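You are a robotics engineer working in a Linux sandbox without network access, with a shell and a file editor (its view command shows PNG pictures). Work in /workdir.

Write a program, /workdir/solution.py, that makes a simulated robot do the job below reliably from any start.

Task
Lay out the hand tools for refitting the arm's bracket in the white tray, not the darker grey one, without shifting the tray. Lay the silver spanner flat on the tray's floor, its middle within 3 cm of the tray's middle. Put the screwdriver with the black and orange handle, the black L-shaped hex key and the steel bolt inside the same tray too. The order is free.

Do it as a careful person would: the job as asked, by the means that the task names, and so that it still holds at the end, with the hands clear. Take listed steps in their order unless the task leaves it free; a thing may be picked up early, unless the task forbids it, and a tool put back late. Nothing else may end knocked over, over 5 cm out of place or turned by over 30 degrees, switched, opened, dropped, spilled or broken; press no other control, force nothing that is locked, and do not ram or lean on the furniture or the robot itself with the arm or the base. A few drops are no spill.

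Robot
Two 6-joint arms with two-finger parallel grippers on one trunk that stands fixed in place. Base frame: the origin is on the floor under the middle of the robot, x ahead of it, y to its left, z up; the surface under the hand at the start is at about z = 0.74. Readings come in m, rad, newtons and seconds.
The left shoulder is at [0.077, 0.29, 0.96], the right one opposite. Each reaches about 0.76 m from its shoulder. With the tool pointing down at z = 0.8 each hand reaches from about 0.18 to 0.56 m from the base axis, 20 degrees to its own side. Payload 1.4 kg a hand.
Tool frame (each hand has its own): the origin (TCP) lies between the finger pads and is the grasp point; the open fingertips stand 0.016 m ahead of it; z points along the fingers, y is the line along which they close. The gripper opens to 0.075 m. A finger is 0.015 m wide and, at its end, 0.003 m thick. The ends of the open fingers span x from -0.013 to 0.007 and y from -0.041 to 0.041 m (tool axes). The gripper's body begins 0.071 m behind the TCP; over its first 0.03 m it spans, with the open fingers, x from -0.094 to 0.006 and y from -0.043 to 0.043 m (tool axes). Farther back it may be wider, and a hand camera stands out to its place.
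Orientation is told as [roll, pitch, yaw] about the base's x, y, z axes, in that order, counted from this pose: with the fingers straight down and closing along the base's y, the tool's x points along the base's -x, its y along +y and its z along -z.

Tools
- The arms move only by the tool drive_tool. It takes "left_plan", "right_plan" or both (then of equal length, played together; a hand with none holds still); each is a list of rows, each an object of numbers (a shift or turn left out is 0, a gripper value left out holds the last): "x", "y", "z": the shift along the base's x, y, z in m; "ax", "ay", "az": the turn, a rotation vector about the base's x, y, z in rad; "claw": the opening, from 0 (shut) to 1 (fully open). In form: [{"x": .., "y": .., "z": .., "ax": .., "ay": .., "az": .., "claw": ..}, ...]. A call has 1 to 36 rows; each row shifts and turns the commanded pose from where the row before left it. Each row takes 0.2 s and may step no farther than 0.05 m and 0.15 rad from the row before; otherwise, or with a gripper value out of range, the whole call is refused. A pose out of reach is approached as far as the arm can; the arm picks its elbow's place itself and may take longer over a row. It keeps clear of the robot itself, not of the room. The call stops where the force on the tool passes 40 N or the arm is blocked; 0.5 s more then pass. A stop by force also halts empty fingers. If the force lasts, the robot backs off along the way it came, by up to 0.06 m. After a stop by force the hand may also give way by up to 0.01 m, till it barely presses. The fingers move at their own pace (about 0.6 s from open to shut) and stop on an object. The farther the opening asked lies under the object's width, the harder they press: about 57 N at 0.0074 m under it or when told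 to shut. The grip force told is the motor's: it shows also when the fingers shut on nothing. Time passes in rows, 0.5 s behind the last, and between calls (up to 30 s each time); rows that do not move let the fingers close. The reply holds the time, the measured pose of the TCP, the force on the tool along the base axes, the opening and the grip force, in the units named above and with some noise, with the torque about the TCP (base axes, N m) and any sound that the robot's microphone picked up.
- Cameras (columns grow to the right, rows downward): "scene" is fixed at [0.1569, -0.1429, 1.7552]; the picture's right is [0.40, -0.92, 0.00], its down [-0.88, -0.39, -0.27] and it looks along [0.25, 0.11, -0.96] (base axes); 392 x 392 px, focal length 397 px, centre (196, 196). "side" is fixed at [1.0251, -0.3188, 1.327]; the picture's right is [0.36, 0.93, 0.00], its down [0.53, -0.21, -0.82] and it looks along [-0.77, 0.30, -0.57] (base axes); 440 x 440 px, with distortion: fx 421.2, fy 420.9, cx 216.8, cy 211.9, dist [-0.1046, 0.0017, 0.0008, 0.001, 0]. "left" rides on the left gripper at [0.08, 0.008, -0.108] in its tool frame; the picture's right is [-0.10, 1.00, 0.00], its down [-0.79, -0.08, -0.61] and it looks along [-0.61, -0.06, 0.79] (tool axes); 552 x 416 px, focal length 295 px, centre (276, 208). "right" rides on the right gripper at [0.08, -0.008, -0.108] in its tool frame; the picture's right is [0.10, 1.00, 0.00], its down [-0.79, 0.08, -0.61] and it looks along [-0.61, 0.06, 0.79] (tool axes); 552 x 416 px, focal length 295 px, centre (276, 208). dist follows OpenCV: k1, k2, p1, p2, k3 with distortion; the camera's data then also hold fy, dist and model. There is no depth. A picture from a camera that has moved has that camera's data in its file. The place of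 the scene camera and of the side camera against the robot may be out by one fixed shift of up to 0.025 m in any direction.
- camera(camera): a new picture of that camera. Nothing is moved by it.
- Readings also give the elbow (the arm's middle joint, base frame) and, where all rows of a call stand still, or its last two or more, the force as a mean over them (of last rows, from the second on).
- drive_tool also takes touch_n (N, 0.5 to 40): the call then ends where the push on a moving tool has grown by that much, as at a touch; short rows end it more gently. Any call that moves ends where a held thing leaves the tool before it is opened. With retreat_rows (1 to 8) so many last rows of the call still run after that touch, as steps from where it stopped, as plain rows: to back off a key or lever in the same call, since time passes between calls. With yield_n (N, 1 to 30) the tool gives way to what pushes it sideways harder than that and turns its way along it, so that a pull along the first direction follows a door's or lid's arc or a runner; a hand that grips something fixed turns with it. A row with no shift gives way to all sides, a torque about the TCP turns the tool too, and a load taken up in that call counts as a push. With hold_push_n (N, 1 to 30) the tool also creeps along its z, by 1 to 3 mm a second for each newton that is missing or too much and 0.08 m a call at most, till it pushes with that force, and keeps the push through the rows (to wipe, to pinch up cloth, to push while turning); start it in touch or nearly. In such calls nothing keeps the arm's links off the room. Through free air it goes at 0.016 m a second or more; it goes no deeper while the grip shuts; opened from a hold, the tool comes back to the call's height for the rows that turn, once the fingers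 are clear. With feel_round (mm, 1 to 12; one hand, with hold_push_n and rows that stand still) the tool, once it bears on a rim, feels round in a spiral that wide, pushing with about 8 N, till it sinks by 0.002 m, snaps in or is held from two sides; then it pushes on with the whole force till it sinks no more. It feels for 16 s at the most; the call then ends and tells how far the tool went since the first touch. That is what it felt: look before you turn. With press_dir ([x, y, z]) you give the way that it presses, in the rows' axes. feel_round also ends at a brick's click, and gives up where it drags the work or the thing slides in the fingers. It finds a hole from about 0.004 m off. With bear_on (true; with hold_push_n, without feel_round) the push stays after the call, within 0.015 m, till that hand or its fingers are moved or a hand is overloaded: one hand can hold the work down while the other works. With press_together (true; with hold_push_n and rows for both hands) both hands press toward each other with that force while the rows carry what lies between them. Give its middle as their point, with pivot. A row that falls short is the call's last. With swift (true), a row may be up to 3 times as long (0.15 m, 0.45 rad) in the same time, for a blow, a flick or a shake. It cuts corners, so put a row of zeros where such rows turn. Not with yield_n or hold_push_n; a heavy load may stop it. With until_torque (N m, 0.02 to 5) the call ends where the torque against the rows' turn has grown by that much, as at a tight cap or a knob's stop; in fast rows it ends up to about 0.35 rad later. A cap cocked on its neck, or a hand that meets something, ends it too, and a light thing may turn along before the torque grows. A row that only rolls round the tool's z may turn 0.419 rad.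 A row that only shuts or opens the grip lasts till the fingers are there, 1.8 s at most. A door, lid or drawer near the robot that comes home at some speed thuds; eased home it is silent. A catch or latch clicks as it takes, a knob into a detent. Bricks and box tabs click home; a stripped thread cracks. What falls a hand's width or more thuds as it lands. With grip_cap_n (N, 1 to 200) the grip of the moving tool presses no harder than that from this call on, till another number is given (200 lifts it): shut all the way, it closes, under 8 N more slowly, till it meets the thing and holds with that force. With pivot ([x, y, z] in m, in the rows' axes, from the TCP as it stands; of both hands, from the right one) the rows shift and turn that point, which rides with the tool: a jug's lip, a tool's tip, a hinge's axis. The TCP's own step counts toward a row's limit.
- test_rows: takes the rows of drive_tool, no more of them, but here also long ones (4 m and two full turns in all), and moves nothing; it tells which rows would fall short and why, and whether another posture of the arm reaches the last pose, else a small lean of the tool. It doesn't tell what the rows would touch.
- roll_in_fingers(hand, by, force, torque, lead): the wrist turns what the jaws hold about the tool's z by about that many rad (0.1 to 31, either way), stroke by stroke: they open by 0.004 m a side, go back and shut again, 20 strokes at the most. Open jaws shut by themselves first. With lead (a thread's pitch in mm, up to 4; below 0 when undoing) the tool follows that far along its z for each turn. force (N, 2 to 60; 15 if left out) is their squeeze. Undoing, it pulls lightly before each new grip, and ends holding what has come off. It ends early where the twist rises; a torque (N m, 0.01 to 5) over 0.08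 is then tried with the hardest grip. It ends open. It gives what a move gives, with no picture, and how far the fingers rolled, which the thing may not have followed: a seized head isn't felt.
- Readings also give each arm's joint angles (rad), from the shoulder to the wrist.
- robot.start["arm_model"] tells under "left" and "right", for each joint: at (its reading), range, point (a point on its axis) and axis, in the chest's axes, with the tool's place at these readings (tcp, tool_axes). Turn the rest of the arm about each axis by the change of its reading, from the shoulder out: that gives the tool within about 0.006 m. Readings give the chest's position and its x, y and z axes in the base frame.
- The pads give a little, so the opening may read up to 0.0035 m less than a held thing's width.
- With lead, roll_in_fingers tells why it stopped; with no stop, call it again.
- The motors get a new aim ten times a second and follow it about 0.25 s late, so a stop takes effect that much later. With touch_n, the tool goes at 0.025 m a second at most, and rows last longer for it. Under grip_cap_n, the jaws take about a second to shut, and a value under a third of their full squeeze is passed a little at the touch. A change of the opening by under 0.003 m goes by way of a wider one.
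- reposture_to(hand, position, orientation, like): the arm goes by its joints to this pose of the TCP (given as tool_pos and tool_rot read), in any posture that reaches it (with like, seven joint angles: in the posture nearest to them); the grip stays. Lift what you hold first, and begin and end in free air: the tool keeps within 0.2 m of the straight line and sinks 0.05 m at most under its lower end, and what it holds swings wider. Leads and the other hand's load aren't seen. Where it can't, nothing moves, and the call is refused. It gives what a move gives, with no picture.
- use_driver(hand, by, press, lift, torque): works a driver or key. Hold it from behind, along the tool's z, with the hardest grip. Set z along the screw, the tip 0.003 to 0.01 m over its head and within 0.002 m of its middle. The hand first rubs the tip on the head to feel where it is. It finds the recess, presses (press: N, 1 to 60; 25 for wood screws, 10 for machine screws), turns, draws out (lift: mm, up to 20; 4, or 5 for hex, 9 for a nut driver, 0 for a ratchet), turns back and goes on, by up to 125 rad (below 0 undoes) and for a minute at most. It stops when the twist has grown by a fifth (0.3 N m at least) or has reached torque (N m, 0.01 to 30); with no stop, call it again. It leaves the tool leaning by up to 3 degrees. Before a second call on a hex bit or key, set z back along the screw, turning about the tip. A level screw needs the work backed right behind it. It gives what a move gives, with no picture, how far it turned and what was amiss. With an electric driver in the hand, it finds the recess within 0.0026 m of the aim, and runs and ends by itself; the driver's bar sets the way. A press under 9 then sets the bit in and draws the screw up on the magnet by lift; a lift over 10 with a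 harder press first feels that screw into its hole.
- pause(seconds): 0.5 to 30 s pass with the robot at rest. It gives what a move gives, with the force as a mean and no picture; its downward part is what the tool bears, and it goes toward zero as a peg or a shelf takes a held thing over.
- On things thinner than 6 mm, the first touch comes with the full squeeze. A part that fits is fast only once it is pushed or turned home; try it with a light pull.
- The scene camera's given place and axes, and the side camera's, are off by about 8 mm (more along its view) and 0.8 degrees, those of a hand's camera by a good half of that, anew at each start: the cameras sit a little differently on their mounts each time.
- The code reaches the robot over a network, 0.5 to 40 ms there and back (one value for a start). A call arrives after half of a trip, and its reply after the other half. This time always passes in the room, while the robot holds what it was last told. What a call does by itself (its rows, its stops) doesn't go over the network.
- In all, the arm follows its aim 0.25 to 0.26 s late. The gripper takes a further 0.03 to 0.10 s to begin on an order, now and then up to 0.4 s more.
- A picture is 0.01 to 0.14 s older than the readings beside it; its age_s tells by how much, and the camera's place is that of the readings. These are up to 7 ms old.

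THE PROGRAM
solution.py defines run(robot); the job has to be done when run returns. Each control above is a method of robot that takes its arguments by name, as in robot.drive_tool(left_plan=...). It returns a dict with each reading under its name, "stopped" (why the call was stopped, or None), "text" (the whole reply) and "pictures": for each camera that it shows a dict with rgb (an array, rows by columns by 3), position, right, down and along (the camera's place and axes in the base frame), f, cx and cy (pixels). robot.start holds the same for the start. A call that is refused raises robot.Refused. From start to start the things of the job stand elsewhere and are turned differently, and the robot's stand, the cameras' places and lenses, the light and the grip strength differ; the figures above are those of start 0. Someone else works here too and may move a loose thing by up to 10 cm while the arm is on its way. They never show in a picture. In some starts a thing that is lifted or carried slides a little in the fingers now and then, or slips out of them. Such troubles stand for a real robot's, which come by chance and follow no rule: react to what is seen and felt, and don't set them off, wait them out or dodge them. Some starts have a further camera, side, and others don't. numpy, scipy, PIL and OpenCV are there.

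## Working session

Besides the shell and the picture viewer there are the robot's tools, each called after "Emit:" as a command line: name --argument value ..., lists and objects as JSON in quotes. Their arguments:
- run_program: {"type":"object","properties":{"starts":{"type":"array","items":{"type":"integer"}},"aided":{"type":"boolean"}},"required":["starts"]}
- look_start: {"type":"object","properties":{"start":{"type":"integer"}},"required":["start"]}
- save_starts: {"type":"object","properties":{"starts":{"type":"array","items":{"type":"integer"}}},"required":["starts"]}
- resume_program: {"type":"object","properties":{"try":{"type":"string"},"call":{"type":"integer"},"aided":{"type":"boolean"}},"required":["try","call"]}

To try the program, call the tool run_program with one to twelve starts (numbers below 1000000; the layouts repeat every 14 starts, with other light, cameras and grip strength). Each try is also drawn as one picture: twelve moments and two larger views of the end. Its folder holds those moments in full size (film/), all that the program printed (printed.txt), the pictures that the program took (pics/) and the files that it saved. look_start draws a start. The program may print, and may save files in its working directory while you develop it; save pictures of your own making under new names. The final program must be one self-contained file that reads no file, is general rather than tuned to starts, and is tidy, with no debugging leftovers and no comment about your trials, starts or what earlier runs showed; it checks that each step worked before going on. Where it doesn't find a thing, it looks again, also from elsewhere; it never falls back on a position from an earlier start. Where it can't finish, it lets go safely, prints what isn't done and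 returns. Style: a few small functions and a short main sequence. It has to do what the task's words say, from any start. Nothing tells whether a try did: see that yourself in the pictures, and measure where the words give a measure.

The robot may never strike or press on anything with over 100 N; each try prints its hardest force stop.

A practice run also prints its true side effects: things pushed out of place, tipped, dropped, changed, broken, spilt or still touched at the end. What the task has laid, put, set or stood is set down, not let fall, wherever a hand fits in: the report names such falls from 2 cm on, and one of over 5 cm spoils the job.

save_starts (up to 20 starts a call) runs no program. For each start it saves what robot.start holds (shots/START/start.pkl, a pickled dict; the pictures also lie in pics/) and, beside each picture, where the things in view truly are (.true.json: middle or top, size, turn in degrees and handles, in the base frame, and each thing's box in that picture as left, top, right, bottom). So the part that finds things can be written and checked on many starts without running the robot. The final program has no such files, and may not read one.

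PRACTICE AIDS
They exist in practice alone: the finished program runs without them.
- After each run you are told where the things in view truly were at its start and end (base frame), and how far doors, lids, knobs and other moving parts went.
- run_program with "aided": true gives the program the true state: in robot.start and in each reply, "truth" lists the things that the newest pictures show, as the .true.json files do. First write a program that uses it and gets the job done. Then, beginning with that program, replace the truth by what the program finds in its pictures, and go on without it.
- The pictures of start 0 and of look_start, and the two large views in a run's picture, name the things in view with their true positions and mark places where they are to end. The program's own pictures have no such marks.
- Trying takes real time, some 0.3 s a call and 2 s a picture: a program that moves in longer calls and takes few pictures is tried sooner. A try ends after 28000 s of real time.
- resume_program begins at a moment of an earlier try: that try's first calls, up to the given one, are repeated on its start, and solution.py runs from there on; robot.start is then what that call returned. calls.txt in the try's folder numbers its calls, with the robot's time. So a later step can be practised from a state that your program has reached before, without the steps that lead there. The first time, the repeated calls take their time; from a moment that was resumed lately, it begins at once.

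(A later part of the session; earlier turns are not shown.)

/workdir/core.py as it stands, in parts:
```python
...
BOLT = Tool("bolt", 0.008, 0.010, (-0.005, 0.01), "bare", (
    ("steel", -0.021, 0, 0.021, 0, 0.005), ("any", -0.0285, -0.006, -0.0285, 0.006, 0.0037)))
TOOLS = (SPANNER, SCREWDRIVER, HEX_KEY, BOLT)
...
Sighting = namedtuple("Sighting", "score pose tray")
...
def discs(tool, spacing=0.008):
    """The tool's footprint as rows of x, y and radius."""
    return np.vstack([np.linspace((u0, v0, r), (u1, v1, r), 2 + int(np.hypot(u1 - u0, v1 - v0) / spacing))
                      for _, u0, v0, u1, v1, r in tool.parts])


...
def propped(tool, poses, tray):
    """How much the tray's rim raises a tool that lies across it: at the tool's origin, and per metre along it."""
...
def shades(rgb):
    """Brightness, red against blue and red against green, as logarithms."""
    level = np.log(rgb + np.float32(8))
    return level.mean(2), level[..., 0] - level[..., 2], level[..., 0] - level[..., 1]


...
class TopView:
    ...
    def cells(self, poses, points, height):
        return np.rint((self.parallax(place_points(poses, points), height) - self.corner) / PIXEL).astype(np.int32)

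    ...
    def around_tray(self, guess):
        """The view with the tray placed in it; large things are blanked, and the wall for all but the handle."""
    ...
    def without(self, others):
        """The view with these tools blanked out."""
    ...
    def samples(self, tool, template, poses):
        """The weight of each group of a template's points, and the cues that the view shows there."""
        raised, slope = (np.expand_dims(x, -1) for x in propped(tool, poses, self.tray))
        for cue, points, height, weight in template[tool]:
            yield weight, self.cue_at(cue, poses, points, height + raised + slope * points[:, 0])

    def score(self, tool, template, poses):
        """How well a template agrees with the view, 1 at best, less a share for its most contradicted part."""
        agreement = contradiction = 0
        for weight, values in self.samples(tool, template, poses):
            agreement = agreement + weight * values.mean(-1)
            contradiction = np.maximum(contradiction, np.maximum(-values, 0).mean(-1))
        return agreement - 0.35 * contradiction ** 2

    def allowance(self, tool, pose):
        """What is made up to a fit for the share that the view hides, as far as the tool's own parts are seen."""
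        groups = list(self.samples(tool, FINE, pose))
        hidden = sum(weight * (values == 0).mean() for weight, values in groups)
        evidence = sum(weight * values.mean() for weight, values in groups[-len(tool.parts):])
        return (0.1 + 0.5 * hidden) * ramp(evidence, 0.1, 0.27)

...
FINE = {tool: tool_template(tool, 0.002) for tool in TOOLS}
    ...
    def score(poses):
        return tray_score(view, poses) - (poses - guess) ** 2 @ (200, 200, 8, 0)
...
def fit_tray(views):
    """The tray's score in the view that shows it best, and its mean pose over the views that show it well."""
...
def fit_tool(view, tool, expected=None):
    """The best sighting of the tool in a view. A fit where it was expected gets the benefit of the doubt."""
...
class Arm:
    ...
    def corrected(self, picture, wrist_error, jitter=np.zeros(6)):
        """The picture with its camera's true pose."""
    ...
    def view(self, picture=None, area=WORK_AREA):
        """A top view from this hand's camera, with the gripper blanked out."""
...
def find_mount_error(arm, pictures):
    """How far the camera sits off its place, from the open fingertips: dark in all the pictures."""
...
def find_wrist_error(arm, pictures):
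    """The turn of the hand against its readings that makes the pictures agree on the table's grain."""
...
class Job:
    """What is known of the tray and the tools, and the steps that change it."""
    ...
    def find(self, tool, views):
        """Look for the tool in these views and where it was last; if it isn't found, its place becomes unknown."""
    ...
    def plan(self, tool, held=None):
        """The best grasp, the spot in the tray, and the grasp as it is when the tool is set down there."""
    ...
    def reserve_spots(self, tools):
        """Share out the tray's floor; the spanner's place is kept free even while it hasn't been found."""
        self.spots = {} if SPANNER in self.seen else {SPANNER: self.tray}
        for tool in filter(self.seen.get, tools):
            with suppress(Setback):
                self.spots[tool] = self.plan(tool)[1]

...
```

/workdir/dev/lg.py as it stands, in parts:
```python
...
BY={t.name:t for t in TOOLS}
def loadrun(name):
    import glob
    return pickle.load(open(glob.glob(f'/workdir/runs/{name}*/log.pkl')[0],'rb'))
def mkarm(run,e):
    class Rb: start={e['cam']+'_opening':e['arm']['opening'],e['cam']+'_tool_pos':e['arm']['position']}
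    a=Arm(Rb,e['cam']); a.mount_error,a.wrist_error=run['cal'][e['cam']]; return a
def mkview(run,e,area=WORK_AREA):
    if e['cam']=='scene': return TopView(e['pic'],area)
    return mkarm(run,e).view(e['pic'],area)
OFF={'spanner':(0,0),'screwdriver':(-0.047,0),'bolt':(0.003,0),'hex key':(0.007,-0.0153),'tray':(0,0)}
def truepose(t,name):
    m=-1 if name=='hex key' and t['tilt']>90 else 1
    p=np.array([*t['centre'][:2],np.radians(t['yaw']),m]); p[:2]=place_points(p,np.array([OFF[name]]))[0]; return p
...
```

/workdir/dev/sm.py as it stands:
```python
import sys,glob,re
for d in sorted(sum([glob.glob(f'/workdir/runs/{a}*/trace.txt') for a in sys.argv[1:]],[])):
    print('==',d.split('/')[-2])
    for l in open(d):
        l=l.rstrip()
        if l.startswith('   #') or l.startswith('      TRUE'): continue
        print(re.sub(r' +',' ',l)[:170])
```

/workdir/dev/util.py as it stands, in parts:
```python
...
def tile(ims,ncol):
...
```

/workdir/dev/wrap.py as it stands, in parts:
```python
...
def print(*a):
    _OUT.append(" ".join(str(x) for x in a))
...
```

```bash
cd /workdir && ls runs/022_start19/pics | head -40; cat runs/022_start19/pics/*right*.json | head -30; free -m; ulimit -a; cat /sys/fs/cgroup/memory.max /sys/fs/cgroup/memory.peak /sys/fs/cgroup/memory.events 2>/dev/null; dmesg 2>/dev/null | tail; cat dev/lg.py; cat dev/ev3.py; for r in 15 17 18 25 27; do sed -n 25,27p runs/022_start$r/calls.txt; done
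```

```text
000_left.json
000_left.png
000_right.json
000_right.png
000_scene.json
000_scene.png
000_side.json
000_side.png
005_right.json
005_right.png
008_right.json
008_right.png
012_right.json
012_right.png
015_right.json
015_right.png
019_left.json
019_left.png
022_left.json
022_left.png
026_left.json
026_left.png
029_left.json
029_left.png
{"position": [0.2392, -0.3315, 1.1258], "right": [-0.1072, 0.9942, 0.008], "down": [0.7854, 0.0797, 0.6139], "along": [0.6097, 0.0721, -0.7894], "f": 294.8, "cx": 276.0, "cy": 208.0, "age_s": 0.029}{"position": [0.1708, -0.1778, 1.0981], "right": [-0.1044, 0.9946, 0.007], "down": [0.7869, 0.0783, 0.6121], "along": [0.6082, 0.0694, -0.7907], "f": 294.8, "cx": 276.0, "cy": 208.0, "age_s": 0.025}{"position": [0.3083, -0.1563, 1.0686], "right": [-0.0904, 0.9959, 0.001], "down": [0.7842, 0.0706, 0.6165], "along": [0.6139, 0.0565, -0.7873], "f": 294.8, "cx": 276.0, "cy": 208.0, "age_s": 0.016}{"position": [0.3505, -0.337, 1.0554], "right": [-0.0945, 0.9955, -0.0051], "down": [0.7829, 0.0776, 0.6172], "along": [0.6149, 0.0544, -0.7867], "f": 294.8, "cx": 276.0, "cy": 208.0, "age_s": 0.03}{"position": [0.1959, -0.3687, 1.097], "right": [-0.0985, 0.9952, 0.0001], "down": [0.7913, 0.0782, 0.6064], "along": [0.6035, 0.0598, -0.7951], "f": 294.8, "cx": 276.0, "cy": 208.0, "age_s": 0.045}               total        used        free      shared  buff/cache   available
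Mem:            3984         309        3520          13         381        3675
Swap:              0           0           0
real-time non-blocking time  (microseconds, -R) unlimited
core file size              (blocks, -c) 0
data seg size               (kbytes, -d) unlimited
scheduling priority                 (-e) 0
file size                   (blocks, -f) unlimited
pending signals                     (-i) 15872
max locked memory           (kbytes, -l) 8192
max memory size             (kbytes, -m) unlimited
open files                          (-n) 20000
pipe size                (512 bytes, -p) 8
POSIX message queues         (bytes, -q) 819200
real-time priority                  (-r) 0
stack size                  (kbytes, -s) 8192
cpu time                   (seconds, -t) unlimited
max user processes                  (-u) 15872
virtual memory              (kbytes, -v) unlimited
file locks                          (-x) unlimited
import sys,time,pickle; sys.path.insert(0,'/workdir'); sys.path.insert(0,'/workdir/dev')
from util import load,tile
from core import *
np.set_printoptions(precision=3,suppress=True,linewidth=200)
BY={t.name:t for t in TOOLS}
def loadrun(name):
    import glob
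    return pickle.load(open(glob.glob(f'/workdir/runs/{name}*/log.pkl')[0],'rb'))
def mkarm(run,e):
    class Rb: start={e['cam']+'_opening':e['arm']['opening'],e['cam']+'_tool_pos':e['arm']['position']}
    a=Arm(Rb,e['cam']); a.mount_error,a.wrist_error=run['cal'][e['cam']]; return a
def mkview(run,e,area=WORK_AREA):
    if e['cam']=='scene': return TopView(e['pic'],area)
    return mkarm(run,e).view(e['pic'],area)
OFF={'spanner':(0,0),'screwdriver':(-0.047,0),'bolt':(0.003,0),'hex key':(0.007,-0.0153),'tray':(0,0)}
def truepose(t,name):
    m=-1 if name=='hex key' and t['tilt']>90 else 1
    p=np.array([*t['centre'][:2],np.radians(t['yaw']),m]); p[:2]=place_points(p,np.array([OFF[name]]))[0]; return p
def refit_tool(v,t,e):
    a,p=climb(lambda q:v.score(FINE[t],q),e,(0.005,0.003,0.002,0.001,0.0005),0.05); return a+0.1,p
if __name__=='__main__':
    run=loadrun(sys.argv[1]); nc=int(sys.argv[2]); ims=[]
    for i in map(int,sys.argv[3:]):
        im=run['log'][i]['pic']['rgb'][...,::-1].copy(); cv2.putText(im,str(i),(5,20),0,.7,(0,0,255),2); ims.append(im)
    cv2.imwrite('/workdir/dev/m1.png',tile(ims,nc))
# offline test of v6 perception: per picture and tool, the score at the truth and the best false score; tray refit
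from lg import *
import glob, core, os
from multiprocessing import Pool
from ev import cases
def job(name):
    run,cs=cases(name); res=[]
    for i,T in cs[:70 if os.environ.get('CLOSE') else 26]:
        e=run['log'][i]; tcp=e['arm']['position']; close=tcp[2]<0.9
        P={n:truepose(T[n],n) for n in OFF}
        if T['tray']['tilt']>3 or (os.environ.get('CLOSE') and not close): continue
        near=min(BY,key=lambda n:np.linalg.norm(P[n][:2]-tcp[:2]-(tcp-e['pic']['position'])[:2]*0.3))
        v=mkview(run,e,(P[near][:2]-.28,P[near][:2]+.28) if close else WORK_AREA).around_tray(P['tray']*(1,1,1,0)+(0,0,0,1))
        for n in ([near] if close else BY):
            if T[n]['foot_top_z'][0]>0.76: continue
            t=BY[n]; names=list(BY)
            oth=[(BY[m],P[m]) for m in BY if m!=n and (close or names.index(m)<names.index(n) or tray_margin(P['tray'],P[m][:2],TRAY_HALF)>0)]
            w=v.without(oth)
            ps=P[n]+grid(*[steps(0.018,0.003)]*2,steps(0.2,0.05),[0])
            sc,p=max((climb(lambda q:w.score(t,FINE,q),q0,(0.002,0.001,0.0005),0.05) for q0 in ps[np.argsort(-w.score(t,COARSE,ps))[:4]]),key=lambda f:f[0])
            cell=np.clip(v.cells(p,discs(t),t.height),0,np.array(v.seen.shape)-1); vis=v.seen[cell[:,0],cell[:,1]].mean()
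            fs,fp,_=fit_tool(w,t); far=np.linalg.norm(fp[:2]-P[n][:2])>0.025
            gs,gp=(fs,fp) if far else fit_tool(w.without([(t,p)]),t)[:2]
            gs2=fit_tool(w.without([(t,p)]),t,gp)[0] if close else 0
            what=min(BY,key=lambda m:gap_to_tools(gp[None,:2],[(BY[m],P[m])])[0])
            if gap_to_tools(gp[None,:2],[(BY[what],P[what])])[0]>0.012:
                m=tray_margin(P['tray'],gp[:2],TRAY_HALF); what='wall' if -0.02<m<0.03 else 'floor' if m>0 else 'other'
            al,la,_=displacement(p,P[n]); rel=(p-v.tray-P[n]+P['tray'])[:2]
            res.append(dict(run=name,i=i,tool=n,close=close,low=tcp[2]<0.82,intray=tray_margin(P['tray'],P[n][:2],TRAY_HALF)>0,vis=vis,true=sc,refit=sc+w.allowance(t,p),wrong=gs2,along=al,lat=la,best=fs,bestfar=far,
                 bestyaw=abs(wrap(fp[2]-P[n][2])),false=gs,fp=gp,what=what,rel=np.linalg.norm(rel),abs=np.linalg.norm((p-P[n])[:2])))
    return res
if __name__=='__main__':
    from ev import report
    cv2.setNumThreads(1)
    names=sorted(d.split('/')[-2] for a in sys.argv[1:] for d in glob.glob(f'/workdir/runs/{a}*/log.pkl'))
    with Pool(2) as p: R=sum(p.map(job,names,1),[])
    pickle.dump(R,open('ev.pkl','wb')); report(R)
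    print('lowest',[(r['run'].replace('_start','s'),r['i'],r['tool'][:3],round(float(r['refit']),2)) for r in sorted([r for r in R if r['close']],key=lambda r:r['refit'])[:8]])
    print('phantom',[(r['run'].replace('_start','s'),r['i'],r['tool'][:3],r['what'],round(float(r['wrong']),2)) for r in sorted(R,key=lambda r:-r['wrong'])[:10]])
25 27.4 s camera
26 62.0 s drive_tool
27 62.9 s drive_tool
25 28.7 s camera
26 61.4 s drive_tool
27 62.3 s drive_tool
25 35.9 s camera
26 69.3 s drive_tool
27 70.2 s drive_tool
25 37.5 s camera
26 71.6 s drive_tool
27 72.6 s drive_tool
25 27.4 s camera
26 60.7 s drive_tool
27 61.6 s drive_tool
```

```bash
cd /workdir/dev && cat > replay.py <<'EOF'
# time and memory of the first survey, from a logged run's first eight pictures
from lg import *
import resource, cProfile, pstats, core
def rss(): return resource.getrusage(resource.RUSAGE_SELF).ru_maxrss//1024
run=loadrun(sys.argv[1]); L=run['log'][:8]
class Rb: start={h+k:v for h in('left','right') for k,v in(('_opening',0.075),('_tool_pos',[.3,0,1]))}
job=Job(Rb); t0=time.process_time(); w0=time.time()
def T(s):
    print(s,'cpu %.1f wall %.1f rss %d'%(time.process_time()-t0,time.time()-w0,rss()))
class Stop(Exception): pass
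def main():
    T('start'); views=[]
    for arm,es in zip(job.arms,(L[:4],L[4:])):
        pics=[e['pic'] for e in es]
        arm.mount_error=find_mount_error(arm,pics); arm.wrist_error=find_wrist_error(arm,pics); T('cal')
        views+=[arm.view(p) for p in pics]; T('views')
    s,tray=fit_tray(views); T('tray'); job.tray=tray
    views=[v.around_tray(tray) for v in views]; T('around')
    job.look_closer=lambda tool,poses: Sighting(0,None,None)
    for t in TOOLS: job.find(t,views); T('find '+t.name+str(job.seen.get(t,[0,0])[:2]))
    job.reserve_spots(TOOLS); T('reserve')
    job.plan(BOLT); T('plan')
if len(sys.argv)>2:
    cProfile.run('main()','/tmp/prof'); pstats.Stats('/tmp/prof').sort_stats('tottime').print_stats(22)
else: main()
EOF
python3 replay.py 022_start15; OMP_NUM_THREADS=1 python3 replay.py 022_start15 p | cut -c1-170; grep -h "^cal" ../runs/022*/trace.txt | sed 's/.*cpu/cpu/'
```

```text
start cpu 0.0 wall 0.0 rss 321
cal cpu 1.8 wall 1.6 rss 370
views cpu 2.8 wall 2.6 rss 370
cal cpu 4.7 wall 4.2 rss 536
views cpu 5.7 wall 5.2 rss 536
tray cpu 6.9 wall 6.4 rss 537
around cpu 9.0 wall 8.5 rss 857
find spanner(np.float32(0.85398954), array([ 0.357, -0.293, -0.01 ,  1.   ])) cpu 14.4 wall 14.1 rss 978
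find screwdriver(np.float32(0.88507015), array([0.402, 0.146, 0.219, 1.   ])) cpu 20.8 wall 20.7 rss 978
find hex key(np.float32(0.9374406), array([ 0.227, -0.121,  1.281,  1.   ])) cpu 27.4 wall 27.3 rss 1010
find bolt(np.float32(0.87633675), array([0.238, 0.015, 1.83 , 1.   ])) cpu 30.1 wall 30.1 rss 1010
reserve cpu 33.7 wall 33.8 rss 1010
plan cpu 34.2 wall 34.3 rss 1010
start cpu 0.0 wall 0.0 rss 321
cal cpu 1.7 wall 1.7 rss 370
views cpu 2.8 wall 2.8 rss 370
cal cpu 4.8 wall 4.9 rss 542
views cpu 5.9 wall 6.0 rss 542
tray cpu 7.3 wall 7.4 rss 543
around cpu 9.6 wall 9.7 rss 859
find spanner(np.float32(0.85398954), array([ 0.357, -0.293, -0.01 ,  1.   ])) cpu 14.9 wall 15.1 rss 980
find screwdriver(np.float32(0.88507015), array([0.402, 0.146, 0.219, 1.   ])) cpu 21.4 wall 21.8 rss 980
find hex key(np.float32(0.9374406), array([ 0.227, -0.121,  1.281,  1.   ])) cpu 28.4 wall 28.9 rss 1012
find bolt(np.float32(0.87633675), array([0.238, 0.015, 1.83 , 1.   ])) cpu 31.4 wall 32.0 rss 1012
reserve cpu 36.5 wall 37.3 rss 1012
plan cpu 37.1 wall 38.0 rss 1012
Wed Dec 23 01:35:14 2026    /tmp/prof

         6920548 function calls (6920442 primitive calls) in 37.979 seconds

   Ordered by: internal time
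   List reduced from 501 to 22 due to restriction <22>

   ncalls  tottime  percall  cumtime  percall filename:lineno(function)
   134070    4.666    0.000    4.666    0.000 {method 'reduce' of 'numpy.ufunc' objects}
     8720    4.636    0.001    4.721    0.001 /workdir/core.py:214(parallax)
    19453    3.648    0.000    4.483    0.000 /workdir/core.py:82(place_points)
      184    2.546    0.014    2.546    0.014 {GaussianBlur}
     8656    2.041    0.000   10.430    0.001 /workdir/core.py:219(cells)
     8560    1.600    0.000   14.110    0.002 /workdir/core.py:222(cue_at)
       32    1.589    0.050    1.589    0.050 {medianBlur}
     5220    1.057    0.000    3.523    0.001 /workdir/core.py:89(tray_margin)
     1983    0.894    0.000    1.770    0.001 /workdir/core.py:105(gap_to_tools)
       24    0.800    0.033    2.499    0.104 /workdir/core.py:165(backdrop)
      124    0.603    0.005    0.605    0.005 /workdir/core.py:145(project)
     9176    0.543    0.000   18.017    0.002 /workdir/core.py:251(samples)
      360    0.516    0.001    0.611    0.002 /workdir/core.py:155(ramp)
     3306    0.459    0.000    3.068    0.001 /workdir/core.py:440(strain)
       24    0.390    0.016    4.879    0.203 /workdir/core.py:174(colour_cues)
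       24    0.323    0.013    5.507    0.229 /workdir/core.py:210(read_cues)
     1184    0.311    0.000    4.699    0.004 /workdir/core.py:114(propped)


cpu 86.595426939
cpu 120.84807049
cpu 101.93317552900001
cpu 148.54721504100002
cpu 260.469160127
```

```bash
cd /workdir && cp core.py dev/core_v8.py && ls -la --time-style=full-iso runs/022_*/solution.py runs/022_*/film.png | awk '{print $7,$9}'; python3 dev/sm.py 022_start27 | cut -c1-200 | head -120
```

```text
00:00:00.000000000 runs/022_start15/film.png
01:11:58.418393814 runs/022_start15/solution.py
00:00:00.000000000 runs/022_start17/film.png
01:11:55.622290901 runs/022_start17/solution.py
00:00:00.000000000 runs/022_start18/film.png
01:12:41.933339530 runs/022_start18/solution.py
00:00:00.000000000 runs/022_start19/film.png
01:12:40.769919370 runs/022_start19/solution.py
00:00:00.000000000 runs/022_start21/film.png
01:11:58.004167189 runs/022_start21/solution.py
00:00:00.000000000 runs/022_start25/film.png
01:12:38.422409689 runs/022_start25/solution.py
00:00:00.000000000 runs/022_start27/film.png
01:11:56.701210806 runs/022_start27/solution.py
== 022_start27
tray 0.77 [ 0.4898 -0.061 0.0072 1. ]
find spanner 0.86* 0.68* 0.57* 0.57* 0.53* 0.33 0.24 0.26 [ 0.4011 -0.2328 0. 1. ]
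find screwdriver 0.57 0.45 0.19 0.21 0.78* 0.45* 0.28 0.64* [0.3533 0.1306 2.1691 1. ]
find hex key 0.90* 0.37 0.36 0.91* 0.41 0.29 0.34 0.44 [ 0.2618 -0.1919 1.995 1. ]
find bolt 0.91* 0.34 0.34 0.42 0.88* 0.38 0.47 0.45 [ 0.2506 -0.0273 -2.5433 1. ]
plan bolt right -0.005 [180. -12. 0.] 0.0 [ 0.5202 -0.1208 -0.6981 1. ]
look bolt 0.94 [ 0.2501 -0.0293 -2.5433 1. ] tray [ 0.4908 -0.062 0.0072]
look bolt 0.84 [ 0.2506 -0.0313 -2.5133 1. ] tray [ 0.4928 -0.059 0.0072]
down 0.0044
held bolt right -0.004 [180. -12. 0.] 0.0 [ 0.5202 -0.1208 -0.6981 1. ]
landed 0.0008
look bolt 1.06 [ 0.5177 -0.1228 -0.7181 1. ] tray [ 0.4918 -0.062 0.0139]
plan hex key right 0 [180. 0. 0.] 0.0 [ 0.4301 -0.1114 2.618 1. ]
look hex key 1.03 [ 0.2608 -0.1914 1.995 1. ] tray [ 0.4888 -0.06 0.0139]
look hex key 1.02 [ 0.2613 -0.1924 1.985 1. ] tray [ 0.4898 -0.062 0.0072]
down -0.0013
held hex key right -0.0 [180. 0. 0.] 0.0 [ 0.4301 -0.1114 2.618 1. ]
landed 0.0012
look hex key 1.03 [ 0.4291 -0.1129 2.618 1. ] tray [ 0.4908 -0.06 0.0139]
plan spanner right 0 [ 0. 18. 0.] 0.0 [ 0.4898 -0.061 0. 1. ]
look spanner 0.97 [ 0.4026 -0.2323 0.01 1. ] tray [ 0.4898 -0.059 0.0072]
look spanner 0.83 [ 0.3996 -0.2313 0.01 1. ] tray [ 0.4958 -0.053 0.0072]
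down -0.0017
held spanner right -0.0 [ 0. 18. 0.] 0.0 [ 0.4898 -0.061 0. 1. ]
landed 0.0011
look spanner 0.9 [ 0.4878 -0.0585 0.01 1. ] tray [ 0.4938 -0.059 0.0206]
plan screwdriver left 0 [180. 32. 0.] 0.0 [ 0.5293 -0.0007 -3.1416 1. ]
look screwdriver 0.77 [0.3533 0.1301 2.1491 1. ] tray [ 0.4848 -0.06 -0.0128]
look screwdriver 0.26 [0.3578 0.1256 2.1491 1. ] tray [ 0.4888 -0.063 0.0139]
Looking again: the screwdriver is not where it was expected.
tray 0.69 [ 0.4897 -0.0608 0.0104 1. ]
find spanner 0.88* 0.97* 0.95* 0.93* 0.46* 0.98* 0.20* 0.90* [ 0.49 -0.0592 -0.02 1. ]
find screwdriver 0.79* 0.43* 0.00* 0.00* 0.87* 0.79* 0.32* 0.74* [0.3511 0.13 2.1691 1. ]
find hex key 0.99* 1.04* 1.04* 1.03* 1.02* 1.06* 0.00* 0.10* [ 0.4312 -0.1125 2.628 1. ]
find bolt 0.97* 1.03* 0.99* 0.72* 0.22* 0.94* 0.00* 0.78* [ 0.5147 -0.1192 -0.7281 1. ]
plan screwdriver left 0 [180. 25. 0.] -12.0 [ 0.5292 -0.0104 -3.1416 1. ]
look screwdriver 0.76 [0.3536 0.1295 2.1491 1. ] tray [ 0.4867 -0.0608 -0.0029]
look screwdriver 0.48 [0.3586 0.1255 2.1291 1. ] tray [ 0.4867 -0.0658 0.0171]
Looking again: the screwdriver is not where it was expected.
tray 0.69 [ 0.4897 -0.0611 0.0031 1. ]
find spanner 0.87* 0.96* 0.95* 0.92* 0.48* 0.98* 0.20* 0.86* [ 0.4885 -0.0592 -0.01 1. ]
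find screwdriver 0.79* 0.42* 0.00* 0.00* 0.87* 0.79* 0.35* 0.74* [0.351 0.1308 2.1691 1. ]
find hex key 1.01* 1.03* 1.04* 1.03* 1.04* 1.06* 0.00* 0.09* [ 0.4313 -0.1122 2.608 1. ]
find bolt 1.00* 1.03* 0.98* 0.66* 0.22* 0.96* 0.00* 0.77* [ 0.514 -0.1193 -0.7481 1. ]
plan screwdriver left 0.018 [180. 25. 0.] 0.0 [ 0.5295 -0.001 -3.1416 1. ]
look screwdriver 0.76 [0.353 0.1303 2.1491 1. ] tray [ 0.4867 -0.0601 -0.0169]
look screwdriver 0.4 [0.357 0.1263 2.1391 1. ] tray [ 0.4877 -0.0641 0.0165]
Looking again: the screwdriver is not where it was expected.
tray 0.69 [ 0.4896 -0.0607 0.0075 1. ]
find spanner 0.90* 0.97* 0.95* 0.94* 0.49* 0.98* 0.19* 0.87* [ 0.4889 -0.0589 -0.02 1. ]
find screwdriver 0.79* 0.40* 0.00* 0.00* 0.88* 0.79* 0.35* 0.75* [0.3508 0.1304 2.1691 1. ]
find hex key 1.02* 1.04* 1.04* 1.03* 1.03* 1.06* 0.00* 0.09* [ 0.4311 -0.1125 2.608 1. ]
find bolt 0.99* 1.02* 0.98* 0.74* 0.22* 0.91* 0.00* 0.77* [ 0.5142 -0.1198 -0.7781 1. ]
plan screwdriver left 0.018 [180. 18. 0.] -12.0 [ 0.5291 -0.0004 -3.1416 1. ]
look screwdriver 0.76 [0.3533 0.1299 2.1491 1. ] tray [ 0.4876 -0.0607 -0.0059]
look screwdriver 0.55 [0.3543 0.1269 2.1291 1. ] tray [ 0.4866 -0.0617 0.0208]
Looking again: the screwdriver is not where it was expected.
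tray 0.71 [ 0.4897 -0.061 0.0018 1. ]
find spanner 0.89* 0.98* 0.96* 0.92* 0.46* 0.98* 0.18* 0.89* [ 0.4891 -0.0592 -0. 1. ]
find screwdriver 0.78* 0.44* 0.00* 0.00* 0.87* 0.79* 0.33* 0.74* [0.3509 0.1301 2.1691 1. ]
find hex key 1.00* 1.05* 1.04* 1.03* 1.02* 1.05* 0.00* 0.09* [ 0.4312 -0.1125 2.618 1. ]
find bolt 0.98* 1.02* 0.99* 0.71* 0.22* 0.95* 0.00* 0.62* [ 0.5148 -0.1207 -0.7681 1. ]
plan screwdriver left 0.018 [180. 32. 0.] 0.0 [ 0.5296 -0.0109 -3.1416 1. ]
look screwdriver 0.75 [0.3529 0.1296 2.1491 1. ] tray [ 0.4867 -0.061 -0.0182]
look screwdriver 0.22 [0.3589 0.1271 2.1791 1. ] tray [ 0.4867 -0.06 -0.0048]
Looking again: the screwdriver is not where it was expected.
tray 0.7 [ 0.4896 -0.061 0.0046 1. ]
find spanner 0.87* 0.97* 0.97* 0.93* 0.45* 0.97* 0.20* 0.88* [ 0.4896 -0.059 -0. 1. ]
find screwdriver 0.79* 0.40* 0.00* 0.00* 0.87* 0.79* 0.36* 0.75* [0.351 0.1307 2.1691 1. ]
find hex key 1.00* 1.04* 1.06* 1.04* 1.03* 1.05* 0.00* 0.09* [ 0.431 -0.1129 2.608 1. ]
find bolt 1.01* 1.03* 1.01* 0.73* 0.22* 0.95* 0.00* 0.76* [ 0.5146 -0.119 -0.7381 1. ]
plan screwdriver left 0 [180. 32. 0.] 0.0 [ 0.5293 -0.0009 -3.1416 1. ]
look screwdriver 0.77 [0.353 0.1302 2.1491 1. ] tray [ 0.4866 -0.06 -0.002 ]
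look screwdriver 0.24 [0.3575 0.1252 2.1291 1. ] tray [ 0.4886 -0.062 0.0113]
Looking again: the screwdriver is not where it was expected.
tray 0.69 [ 0.4898 -0.0609 0.0043 1. ]
find spanner 0.89* 0.98* 0.96* 0.93* 0.43* 0.98* 0.21* 0.90* [ 0.4894 -0.0589 -0.02 1. ]
find screwdriver 0.79* 0.44* 0.00* 0.00* 0.88* 0.79* 0.32* 0.75* [0.3515 0.1305 2.1791 1. ]
find hex key 1.00* 1.05* 1.04* 1.03* 1.01* 1.05* 0.00* 0.09* [ 0.431 -0.1126 2.618 1. ]
find bolt 0.99* 1.03* 0.97* 0.69* 0.22* 0.93* 0.00* 0.78* [ 0.5141 -0.1194 -0.7481 1. ]
plan screwdriver left 0 [180. 18. 0.] -12.0 [ 0.5195 -0.0008 -2.9671 1. ]
look screwdriver 0.75 [0.353 0.13 2.1491 1. ] tray [ 0.4858 -0.0609 -0.009 ]
look screwdriver 0.58 [0.3555 0.127 2.1191 1. ] tray [ 0.4878 -0.0609 0.0043]
down 0.0
held screwdriver left -0.001 [180. 18. 0.] -12.0 [ 0.5195 -0.0008 -2.9671 1. ]
landed 0.0057
look screwdriver 0.53 [ 0.531 0.0007 -2.9571 1. ] tray [ 0.4988 -0.0629 -0.0023]
Looking again: the screwdriver is not where it was expected.
tray 0.67 [ 0.4901 -0.0604 0.0017 1. ]
find spanner 0.87* 0.96* 0.97* 0.94* 0.43* 0.98* 0.17* 0.79* [ 0.4897 -0.0592 -0. 1. ]
find screwdriver 0.14* 0.93* 0.58* 0.69* 0.28* 0.84* 0.47* 0.82* [ 0.5118 -0.0022 -2.9171 1. ]
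find hex key 1.01* 1.03* 1.04* 1.03* 1.04* 1.07* 0.00* 0.10* [ 0.4317 -0.1118 2.608 1. ]
find bolt 1.00* 1.04* 1.00* 0.74* 0.22* 0.91* 0.00* 0.63* [ 0.5156 -0.1202 -0.7281 1. ]
All done: the four tools lie in the white tray.
cal {'right': (array([-3.1131, 3.0113, 3.0791]), array([-0.0697, -1.9864, 0.1271])), 'left': (array([-2.1635, 2.613 , -1.1749]), array([ 0.3431, -0.8957, -0.2446]))} cpu 
```

```bash
cd /workdir/dev && grep -B1 "look screwdriver" ../runs/022_start27/trace.txt | grep -v "^--" | cut -c1-100 | head -40; cat cue3.py
```

```text
   #159 picture 17 left
look screwdriver 0.77 [0.3533 0.1301 2.1491 1.    ] tray [ 0.4848 -0.06   -0.0128]
   #162 picture 18 left
look screwdriver 0.26 [0.3578 0.1256 2.1491 1.    ] tray [ 0.4888 -0.063   0.0139]
   #192 picture 27 left
look screwdriver 0.76 [0.3536 0.1295 2.1491 1.    ] tray [ 0.4867 -0.0608 -0.0029]
   #195 picture 28 left
look screwdriver 0.48 [0.3586 0.1255 2.1291 1.    ] tray [ 0.4867 -0.0658  0.0171]
   #224 picture 37 left
look screwdriver 0.76 [0.353  0.1303 2.1491 1.    ] tray [ 0.4867 -0.0601 -0.0169]
   #227 picture 38 left
look screwdriver 0.4 [0.357  0.1263 2.1391 1.    ] tray [ 0.4877 -0.0641  0.0165]
   #256 picture 47 left
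look screwdriver 0.76 [0.3533 0.1299 2.1491 1.    ] tray [ 0.4876 -0.0607 -0.0059]
   #259 picture 48 left
look screwdriver 0.55 [0.3543 0.1269 2.1291 1.    ] tray [ 0.4866 -0.0617  0.0208]
   #289 picture 57 left
look screwdriver 0.75 [0.3529 0.1296 2.1491 1.    ] tray [ 0.4867 -0.061  -0.0182]
   #292 picture 58 left
look screwdriver 0.22 [0.3589 0.1271 2.1791 1.    ] tray [ 0.4867 -0.06   -0.0048]
   #321 picture 67 left
look screwdriver 0.77 [0.353  0.1302 2.1491 1.    ] tray [ 0.4866 -0.06   -0.002 ]
   #324 picture 68 left
look screwdriver 0.24 [0.3575 0.1252 2.1291 1.    ] tray [ 0.4886 -0.062   0.0113]
   #353 picture 77 left
look screwdriver 0.75 [0.353  0.13   2.1491 1.    ] tray [ 0.4858 -0.0609 -0.009 ]
   #356 picture 78 left
look screwdriver 0.58 [0.3555 0.127  2.1191 1.    ] tray [ 0.4878 -0.0609  0.0043]
   #390 picture 79 left
look screwdriver 0.53 [ 0.531   0.0007 -2.9571  1.    ] tray [ 0.4988 -0.0629 -0.0023]
# tray-centred top views with a cue map: RUN:idx:cue ...
from lg import *
def truths(run,i):
    T={}
    for e in run['log'][:i+1]: T.update(e['truth'])
    return {m:truepose(T[m],m) for m in OFF if m in T}
ims=[]
for a in sys.argv[1:]:
    r,i,cue=a.split(':'); run=loadrun(r); i=int(i); e=run['log'][i]; P=truths(run,i); tr=P['tray']*(1,1,1,0)+(0,0,0,1)
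    v=mkview(run,e); w=v.around_tray(tr)
    c=np.int32((v.parallax(tr[:2],.02)-v.corner)/PIXEL); sl=np.s_[max(0,c[0]-170):c[0]+170,c[1]-200:c[1]+200]
    rgb=v.rgb[...,::-1].copy(); m=np.dstack([np.uint8(127.5*(1+(v if cue in('pale','white') else w).cues[cue]))]*3)
    cs=np.array([(-1,-1),(-1,1),(1,1),(1,-1)])
    for h,half,col in((RIM,TRAY_HALF,(0,0,255)),(0,TRAY_HALF-TAPER,(0,200,0))):
        cv2.polylines(m,[v.cells(tr,cs*half,h)[:,::-1].copy()],True,col,1)
    for im in(rgb,m):
        im=np.ascontiguousarray(im[sl][::-1,::-1]); cv2.putText(im,a[4:],(3,15),0,.5,(255,0,0),2); ims.append(im)
cv2.imwrite('m1.png',tile(ims,4))
```

```bash
cd /workdir/dev && cat > why.py <<'EOF'
# why a close look scored as it did: RUN:idx:tool ...  -> picture, top view with the template's samples
from lg import *
def truths(run,i):
    T={}
    for e in run['log'][:i+1]: T.update(e['truth'])
    return {m:truepose(T[m],m) for m in OFF if m in T}
ims=[]
for a in sys.argv[1:]:
    r,i,n=a.split(':'); n=n.replace('key','hex key'); run=loadrun(r); i=int(i); e=run['log'][i]; P=truths(run,i); t=BY[n]
    ex=e['poses'][n]; v=mkview(run,e,(ex[:2]-.28,ex[:2]+.28)).around_tray(e['tray']).without([(BY[m],p) for m,p in e['poses'].items() if m!=n])
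    s,p,_=fit_tool(v,t,ex); print(a,'%.2f'%s,p,'true',P[n],'raw %.2f allow %.2f'%(v.score(t,FINE,p),v.allowance(t,p)))
    print('   ',' '.join('%s w%.2f m%.2f h%.2f c%.2f |'%(g[0],w,x.mean(),(x==0).mean(),np.maximum(-x,0).mean()) for g,(w,x) in zip(FINE[t],v.samples(t,FINE,p))))
    top=cv2.resize(v.rgb[...,::-1],None,fx=2,fy=2); top[cv2.resize(np.uint8(v.seen),None,fx=2,fy=2)==0]//=2
    ra,sl=propped(t,p,v.tray)
    for g,(w,x) in zip(FINE[t],v.samples(t,FINE,p)):
        for c,val in zip(np.int32(v.cells(p,g[1],g[2]+ra+sl*g[1][:,0])),x):
            if val: cv2.circle(top,(int(c[1]*2),int(c[0]*2)),1,(0,255,0) if val>0 else (0,0,255),-1)
    c=np.int32(v.cells(p,np.array([[discs(t)[:,0].mean(),0]]),t.height)[0]*2); top=cv2.getRectSubPix(top,(552,416),(float(c[1]),float(c[0])))[::-1,::-1]
    ims+=[e['pic']['rgb'][...,::-1].copy(),np.ascontiguousarray(top)]
cv2.imwrite('m1.png',tile(ims,4 if len(ims)>4 else 2))
EOF
OMP_NUM_THREADS=1 python3 why.py 022_start27:17:screwdriver 022_start27:18:screwdriver 022_start27:38:screwdriver 022_start27:79:screwdriver
```

```text
022_start27:17:screwdriver 0.77 [0.353 0.13  2.149 1.   ] true [0.353 0.133 2.182 1.   ] raw 0.66 allow 0.12
    not handle w0.07 m0.10 h0.40 c0.15 | not handle w0.18 m0.82 h0.01 c0.05 | not handle w0.07 m0.25 h0.00 c0.26 | not handle w0.18 m0.80 h0.02 c0.06 | handle w0.14 m1.00 h0.00 c0.00 | orange w0.09 m0.21 h0.00 c0.27 | orange w0.09 m0.53 h0.00 c0.10 | any w0.19 m0.86 h0.00 c0.00 |
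022_start27:18:screwdriver 0.26 [0.358 0.126 2.149 1.   ] true [0.353 0.133 2.182 1.   ] raw 0.18 allow 0.08
    not handle w0.07 m0.24 h0.40 c0.14 | not handle w0.18 m0.20 h0.48 c0.12 | not handle w0.07 m0.17 h0.00 c0.40 | not handle w0.18 m0.24 h0.48 c0.09 | handle w0.14 m0.92 h0.00 c0.01 | orange w0.09 m-0.11 h0.00 c0.46 | orange w0.09 m-0.04 h0.00 c0.46 | any w0.19 m0.18 h0.82 c0.00 |
022_start27:38:screwdriver 0.40 [0.357 0.126 2.139 1.   ] true [0.353 0.133 2.182 1.   ] raw 0.27 allow 0.13
    not handle w0.07 m0.29 h0.40 c0.13 | not handle w0.18 m0.29 h0.32 c0.14 | not handle w0.07 m0.20 h0.00 c0.34 | not handle w0.18 m0.32 h0.34 c0.11 | handle w0.14 m0.95 h0.00 c0.01 | orange w0.09 m-0.03 h0.00 c0.43 | orange w0.09 m-0.06 h0.00 c0.47 | any w0.19 m0.39 h0.56 c0.00 |
022_start27:79:screwdriver 0.53 [ 0.531  0.001 -2.957  1.   ] true [ 0.513 -0.001 -2.932  1.   ] raw 0.42 allow 0.11
    not handle w0.07 m-0.04 h0.20 c0.24 | not handle w0.18 m0.62 h0.00 c0.15 | not handle w0.07 m0.27 h0.00 c0.30 | not handle w0.18 m0.72 h0.00 c0.08 | handle w0.14 m0.99 h0.00 c0.00 | orange w0.09 m-0.08 h0.00 c0.40 | orange w0.09 m-0.37 h0.00 c0.57 | any w0.19 m0.97 h0.00 c0.00 |
```

View /workdir/dev/m1.png

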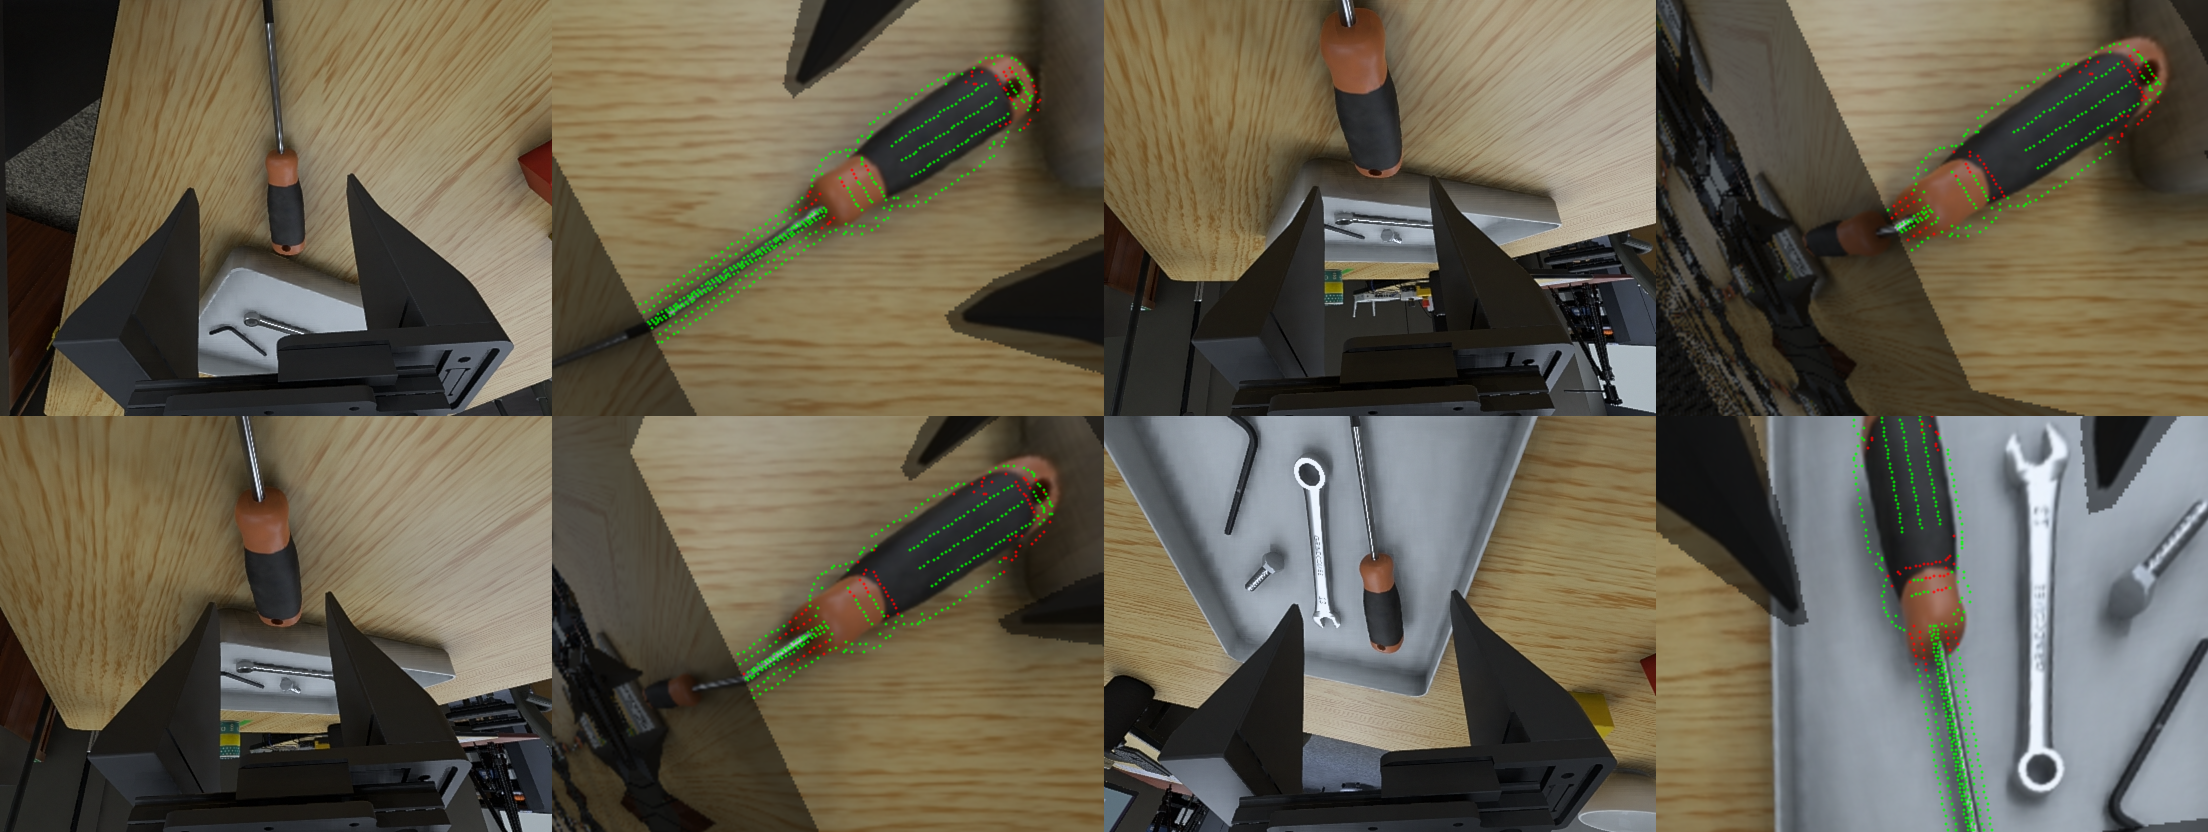

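```bash
cd /workdir/dev && OMP_NUM_THREADS=1 python3 why.py 022_start27:18:screwdriver 022_start27:79:screwdriver >/dev/null; python3 -c "
import cv2; im=cv2.imread('m1.png'); cv2.imwrite('m1.png',cv2.resize(im,None,fx=1.5,fy=1.5))"; grep -h "look screwdriver" ../runs/02*/trace.txt ../runs/016*/trace.txt | awk '{print $3}' | sort -n | tr '\n' ' '; grep "#16[0-2] " ../runs/022_start27/trace.txt | cut -c1-220;  grep "TRUE screw" ../runs/022_start27/trace.txt | head -3; python3 - <<'EOF'
from lg import *
run=loadrun('022_start27')
for i in (17,18,79):
    e=run['log'][i]; a=mkarm(run,e); p=a.corrected(e['pic'],a.wrist_error); print(i,p['position'],p['along'])
EOF
```

```text
-0.38 -0.23 0.22 0.24 0.26 0.26 0.36 0.4 0.48 0.53 0.53 0.55 0.58 0.61 0.63 0.66 0.67 0.7 0.74 0.75 0.75 0.76 0.76 0.76 0.76 0.77 0.77 0.79 0.79 0.79 0.8 0.81 0.81 0.81 0.81 0.82 0.82 0.83 0.83 0.83 0.84 0.84 0.84 0.84 0.84 0.85 0.86 0.87 0.87 0.87 0.87 0.88 0.88 0.88 0.88 0.88 0.89 0.89 0.89 0.9 0.9 0.9 0.9 0.91 0.91 0.91 0.91 0.91 0.91 0.91 0.92 0.92 0.92 0.92 0.92 0.92 0.92 0.92 0.92 0.92 0.92 0.93 0.93 0.93 0.94 0.94 0.94 0.96 0.96 0.97 0.97 0.98 0.98 0.99 1.0 1.0    #160 t201.0 l 7 [0.04, -0.055, -0.0506] {} 0.72 -> [0.3534, 0.1346, 0.81] [-0.002, -0.551, -1.0] F [0.6, -0.7, 1.0] op 0.0538 0.1  
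   #162 picture 18 left
      TRUE screwdriver [0.326, 0.172, 0.755] yaw 125.0 tilt 0 [0.74, 0.771]
      TRUE screwdriver [0.318, 0.176, 0.858] yaw 124.0 tilt 2 [0.84, 0.876]
      TRUE screwdriver [0.318, 0.176, 0.872] yaw 124.0 tilt 2 [0.854, 0.89]
17 [0.272 0.266 0.963] [ 0.291 -0.538 -0.791]
18 [0.293 0.247 0.857] [ 0.461 -0.818 -0.345]
79 [0.326 0.017 0.939] [ 0.769 -0.067 -0.635]
```

View /workdir/dev/m1.png

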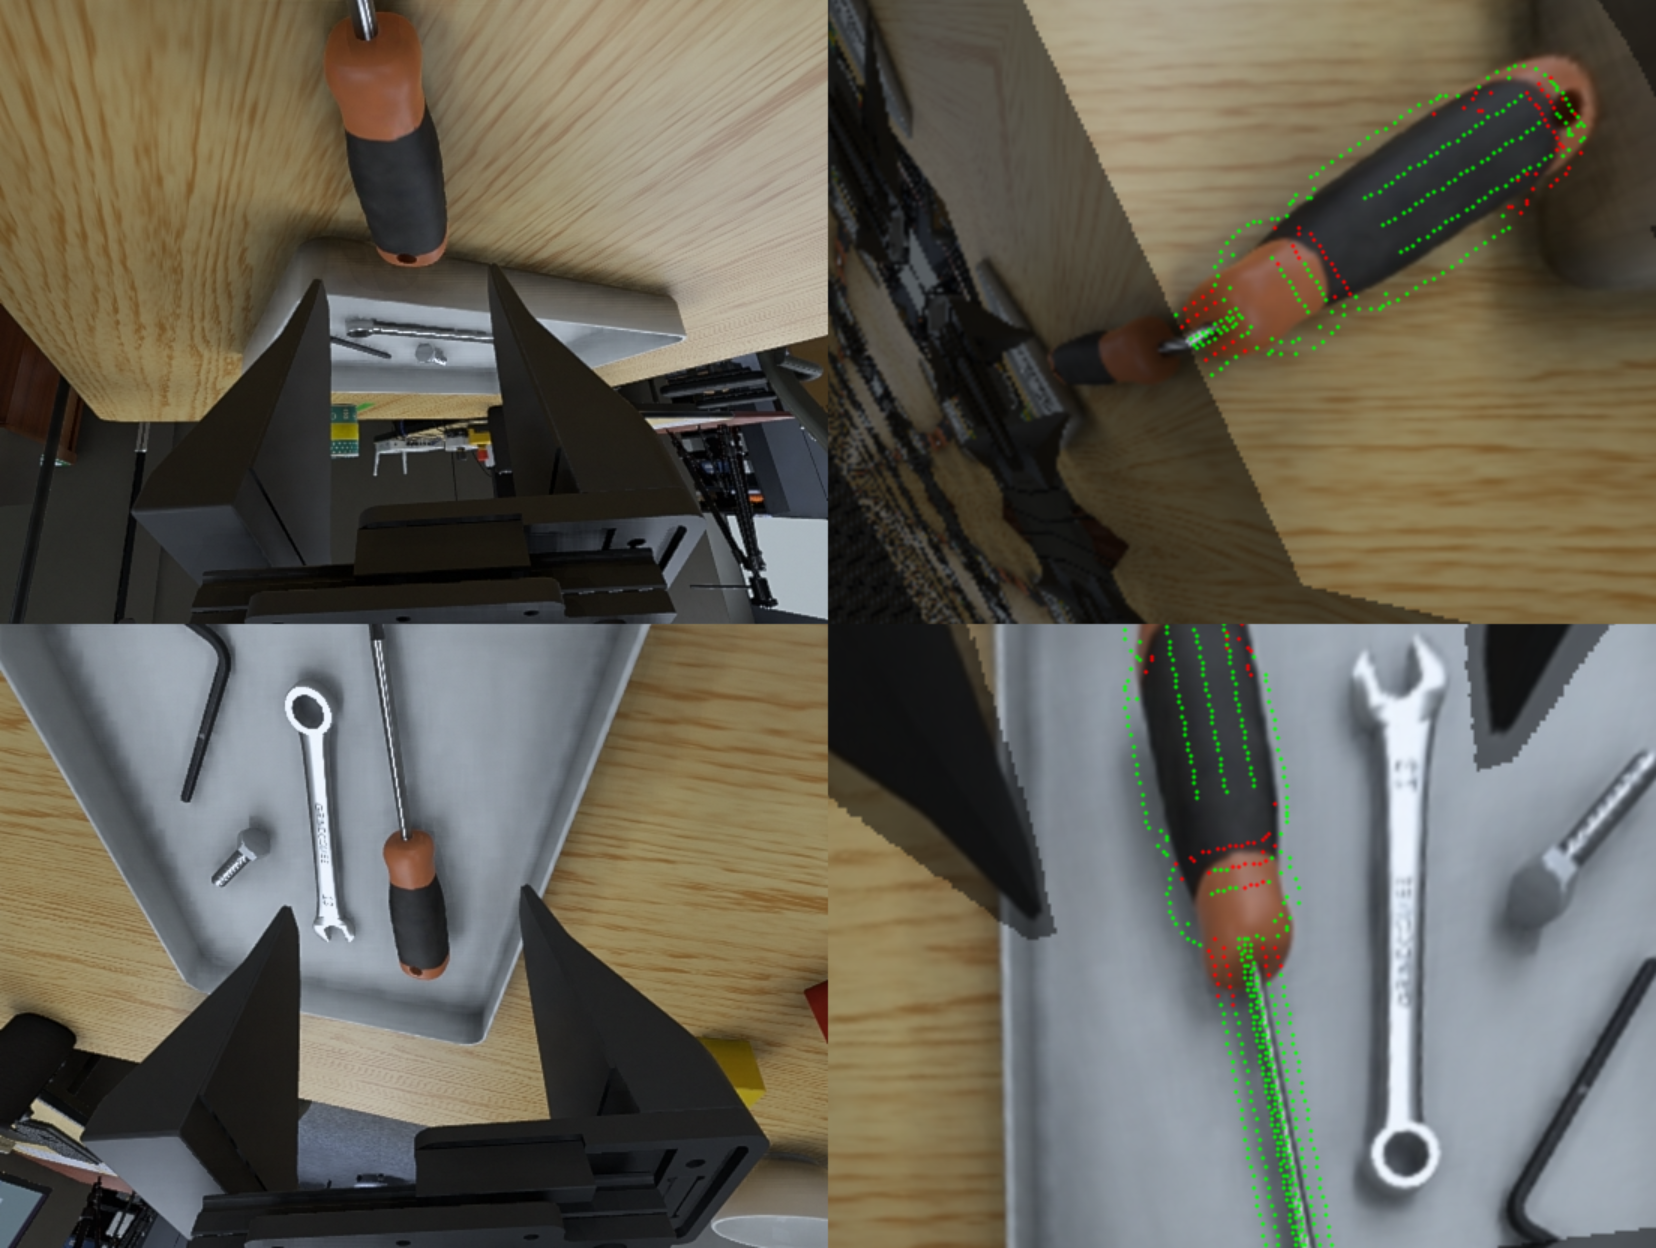

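```bash
cd /workdir/dev && cat > cue4.py <<'EOF'
# cue maps round a tool: RUN:idx:tool cue,cue..
from lg import *
ims=[]; cues=sys.argv[1].split(',')
for a in sys.argv[2:]:
    r,i,n=a.split(':'); n=n.replace('key','hex key'); run=loadrun(r); i=int(i); e=run['log'][i]; t=BY[n]
    ex=e['poses'][n]; v=mkview(run,e,(ex[:2]-.28,ex[:2]+.28)).around_tray(e['tray'])
    c=np.int32(v.cells(ex,np.array([[0,0]]),t.height)[0])
    f=lambda im: cv2.resize(np.ascontiguousarray(cv2.getRectSubPix(np.ascontiguousarray(im),(200,200),(float(c[1]),float(c[0])))[::-1,::-1]),None,fx=2,fy=2)
    ims+=[f(v.rgb[...,::-1])]+[f(np.dstack([np.uint8(127.5*(1+v.cues[q]/np.abs(v.cues['bare']).max()))]*3)) for q in cues]
    l,w,rd=shades(v.rgb); wood=v.seen&(w>.35)&(w<1.25)&(rd<.5)&(l>3.9); print(a,'wood',[np.median(x[wood]).round(2) for x in(l,w,rd)])
cv2.imwrite('m1.png',tile(ims,len(cues)+1))
EOF
OMP_NUM_THREADS=1 python3 cue4.py orange,handle,any 022_start27:17:screwdriver 022_start27:18:screwdriver 022_start27:79:screwdriver
```

```text
022_start27:17:screwdriver wood [np.float32(4.72), np.float32(0.47), np.float32(0.13)]
022_start27:18:screwdriver wood [np.float32(4.67), np.float32(0.5), np.float32(0.14)]
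022_start27:79:screwdriver wood [np.float32(4.8), np.float32(0.49), np.float32(0.13)]
```

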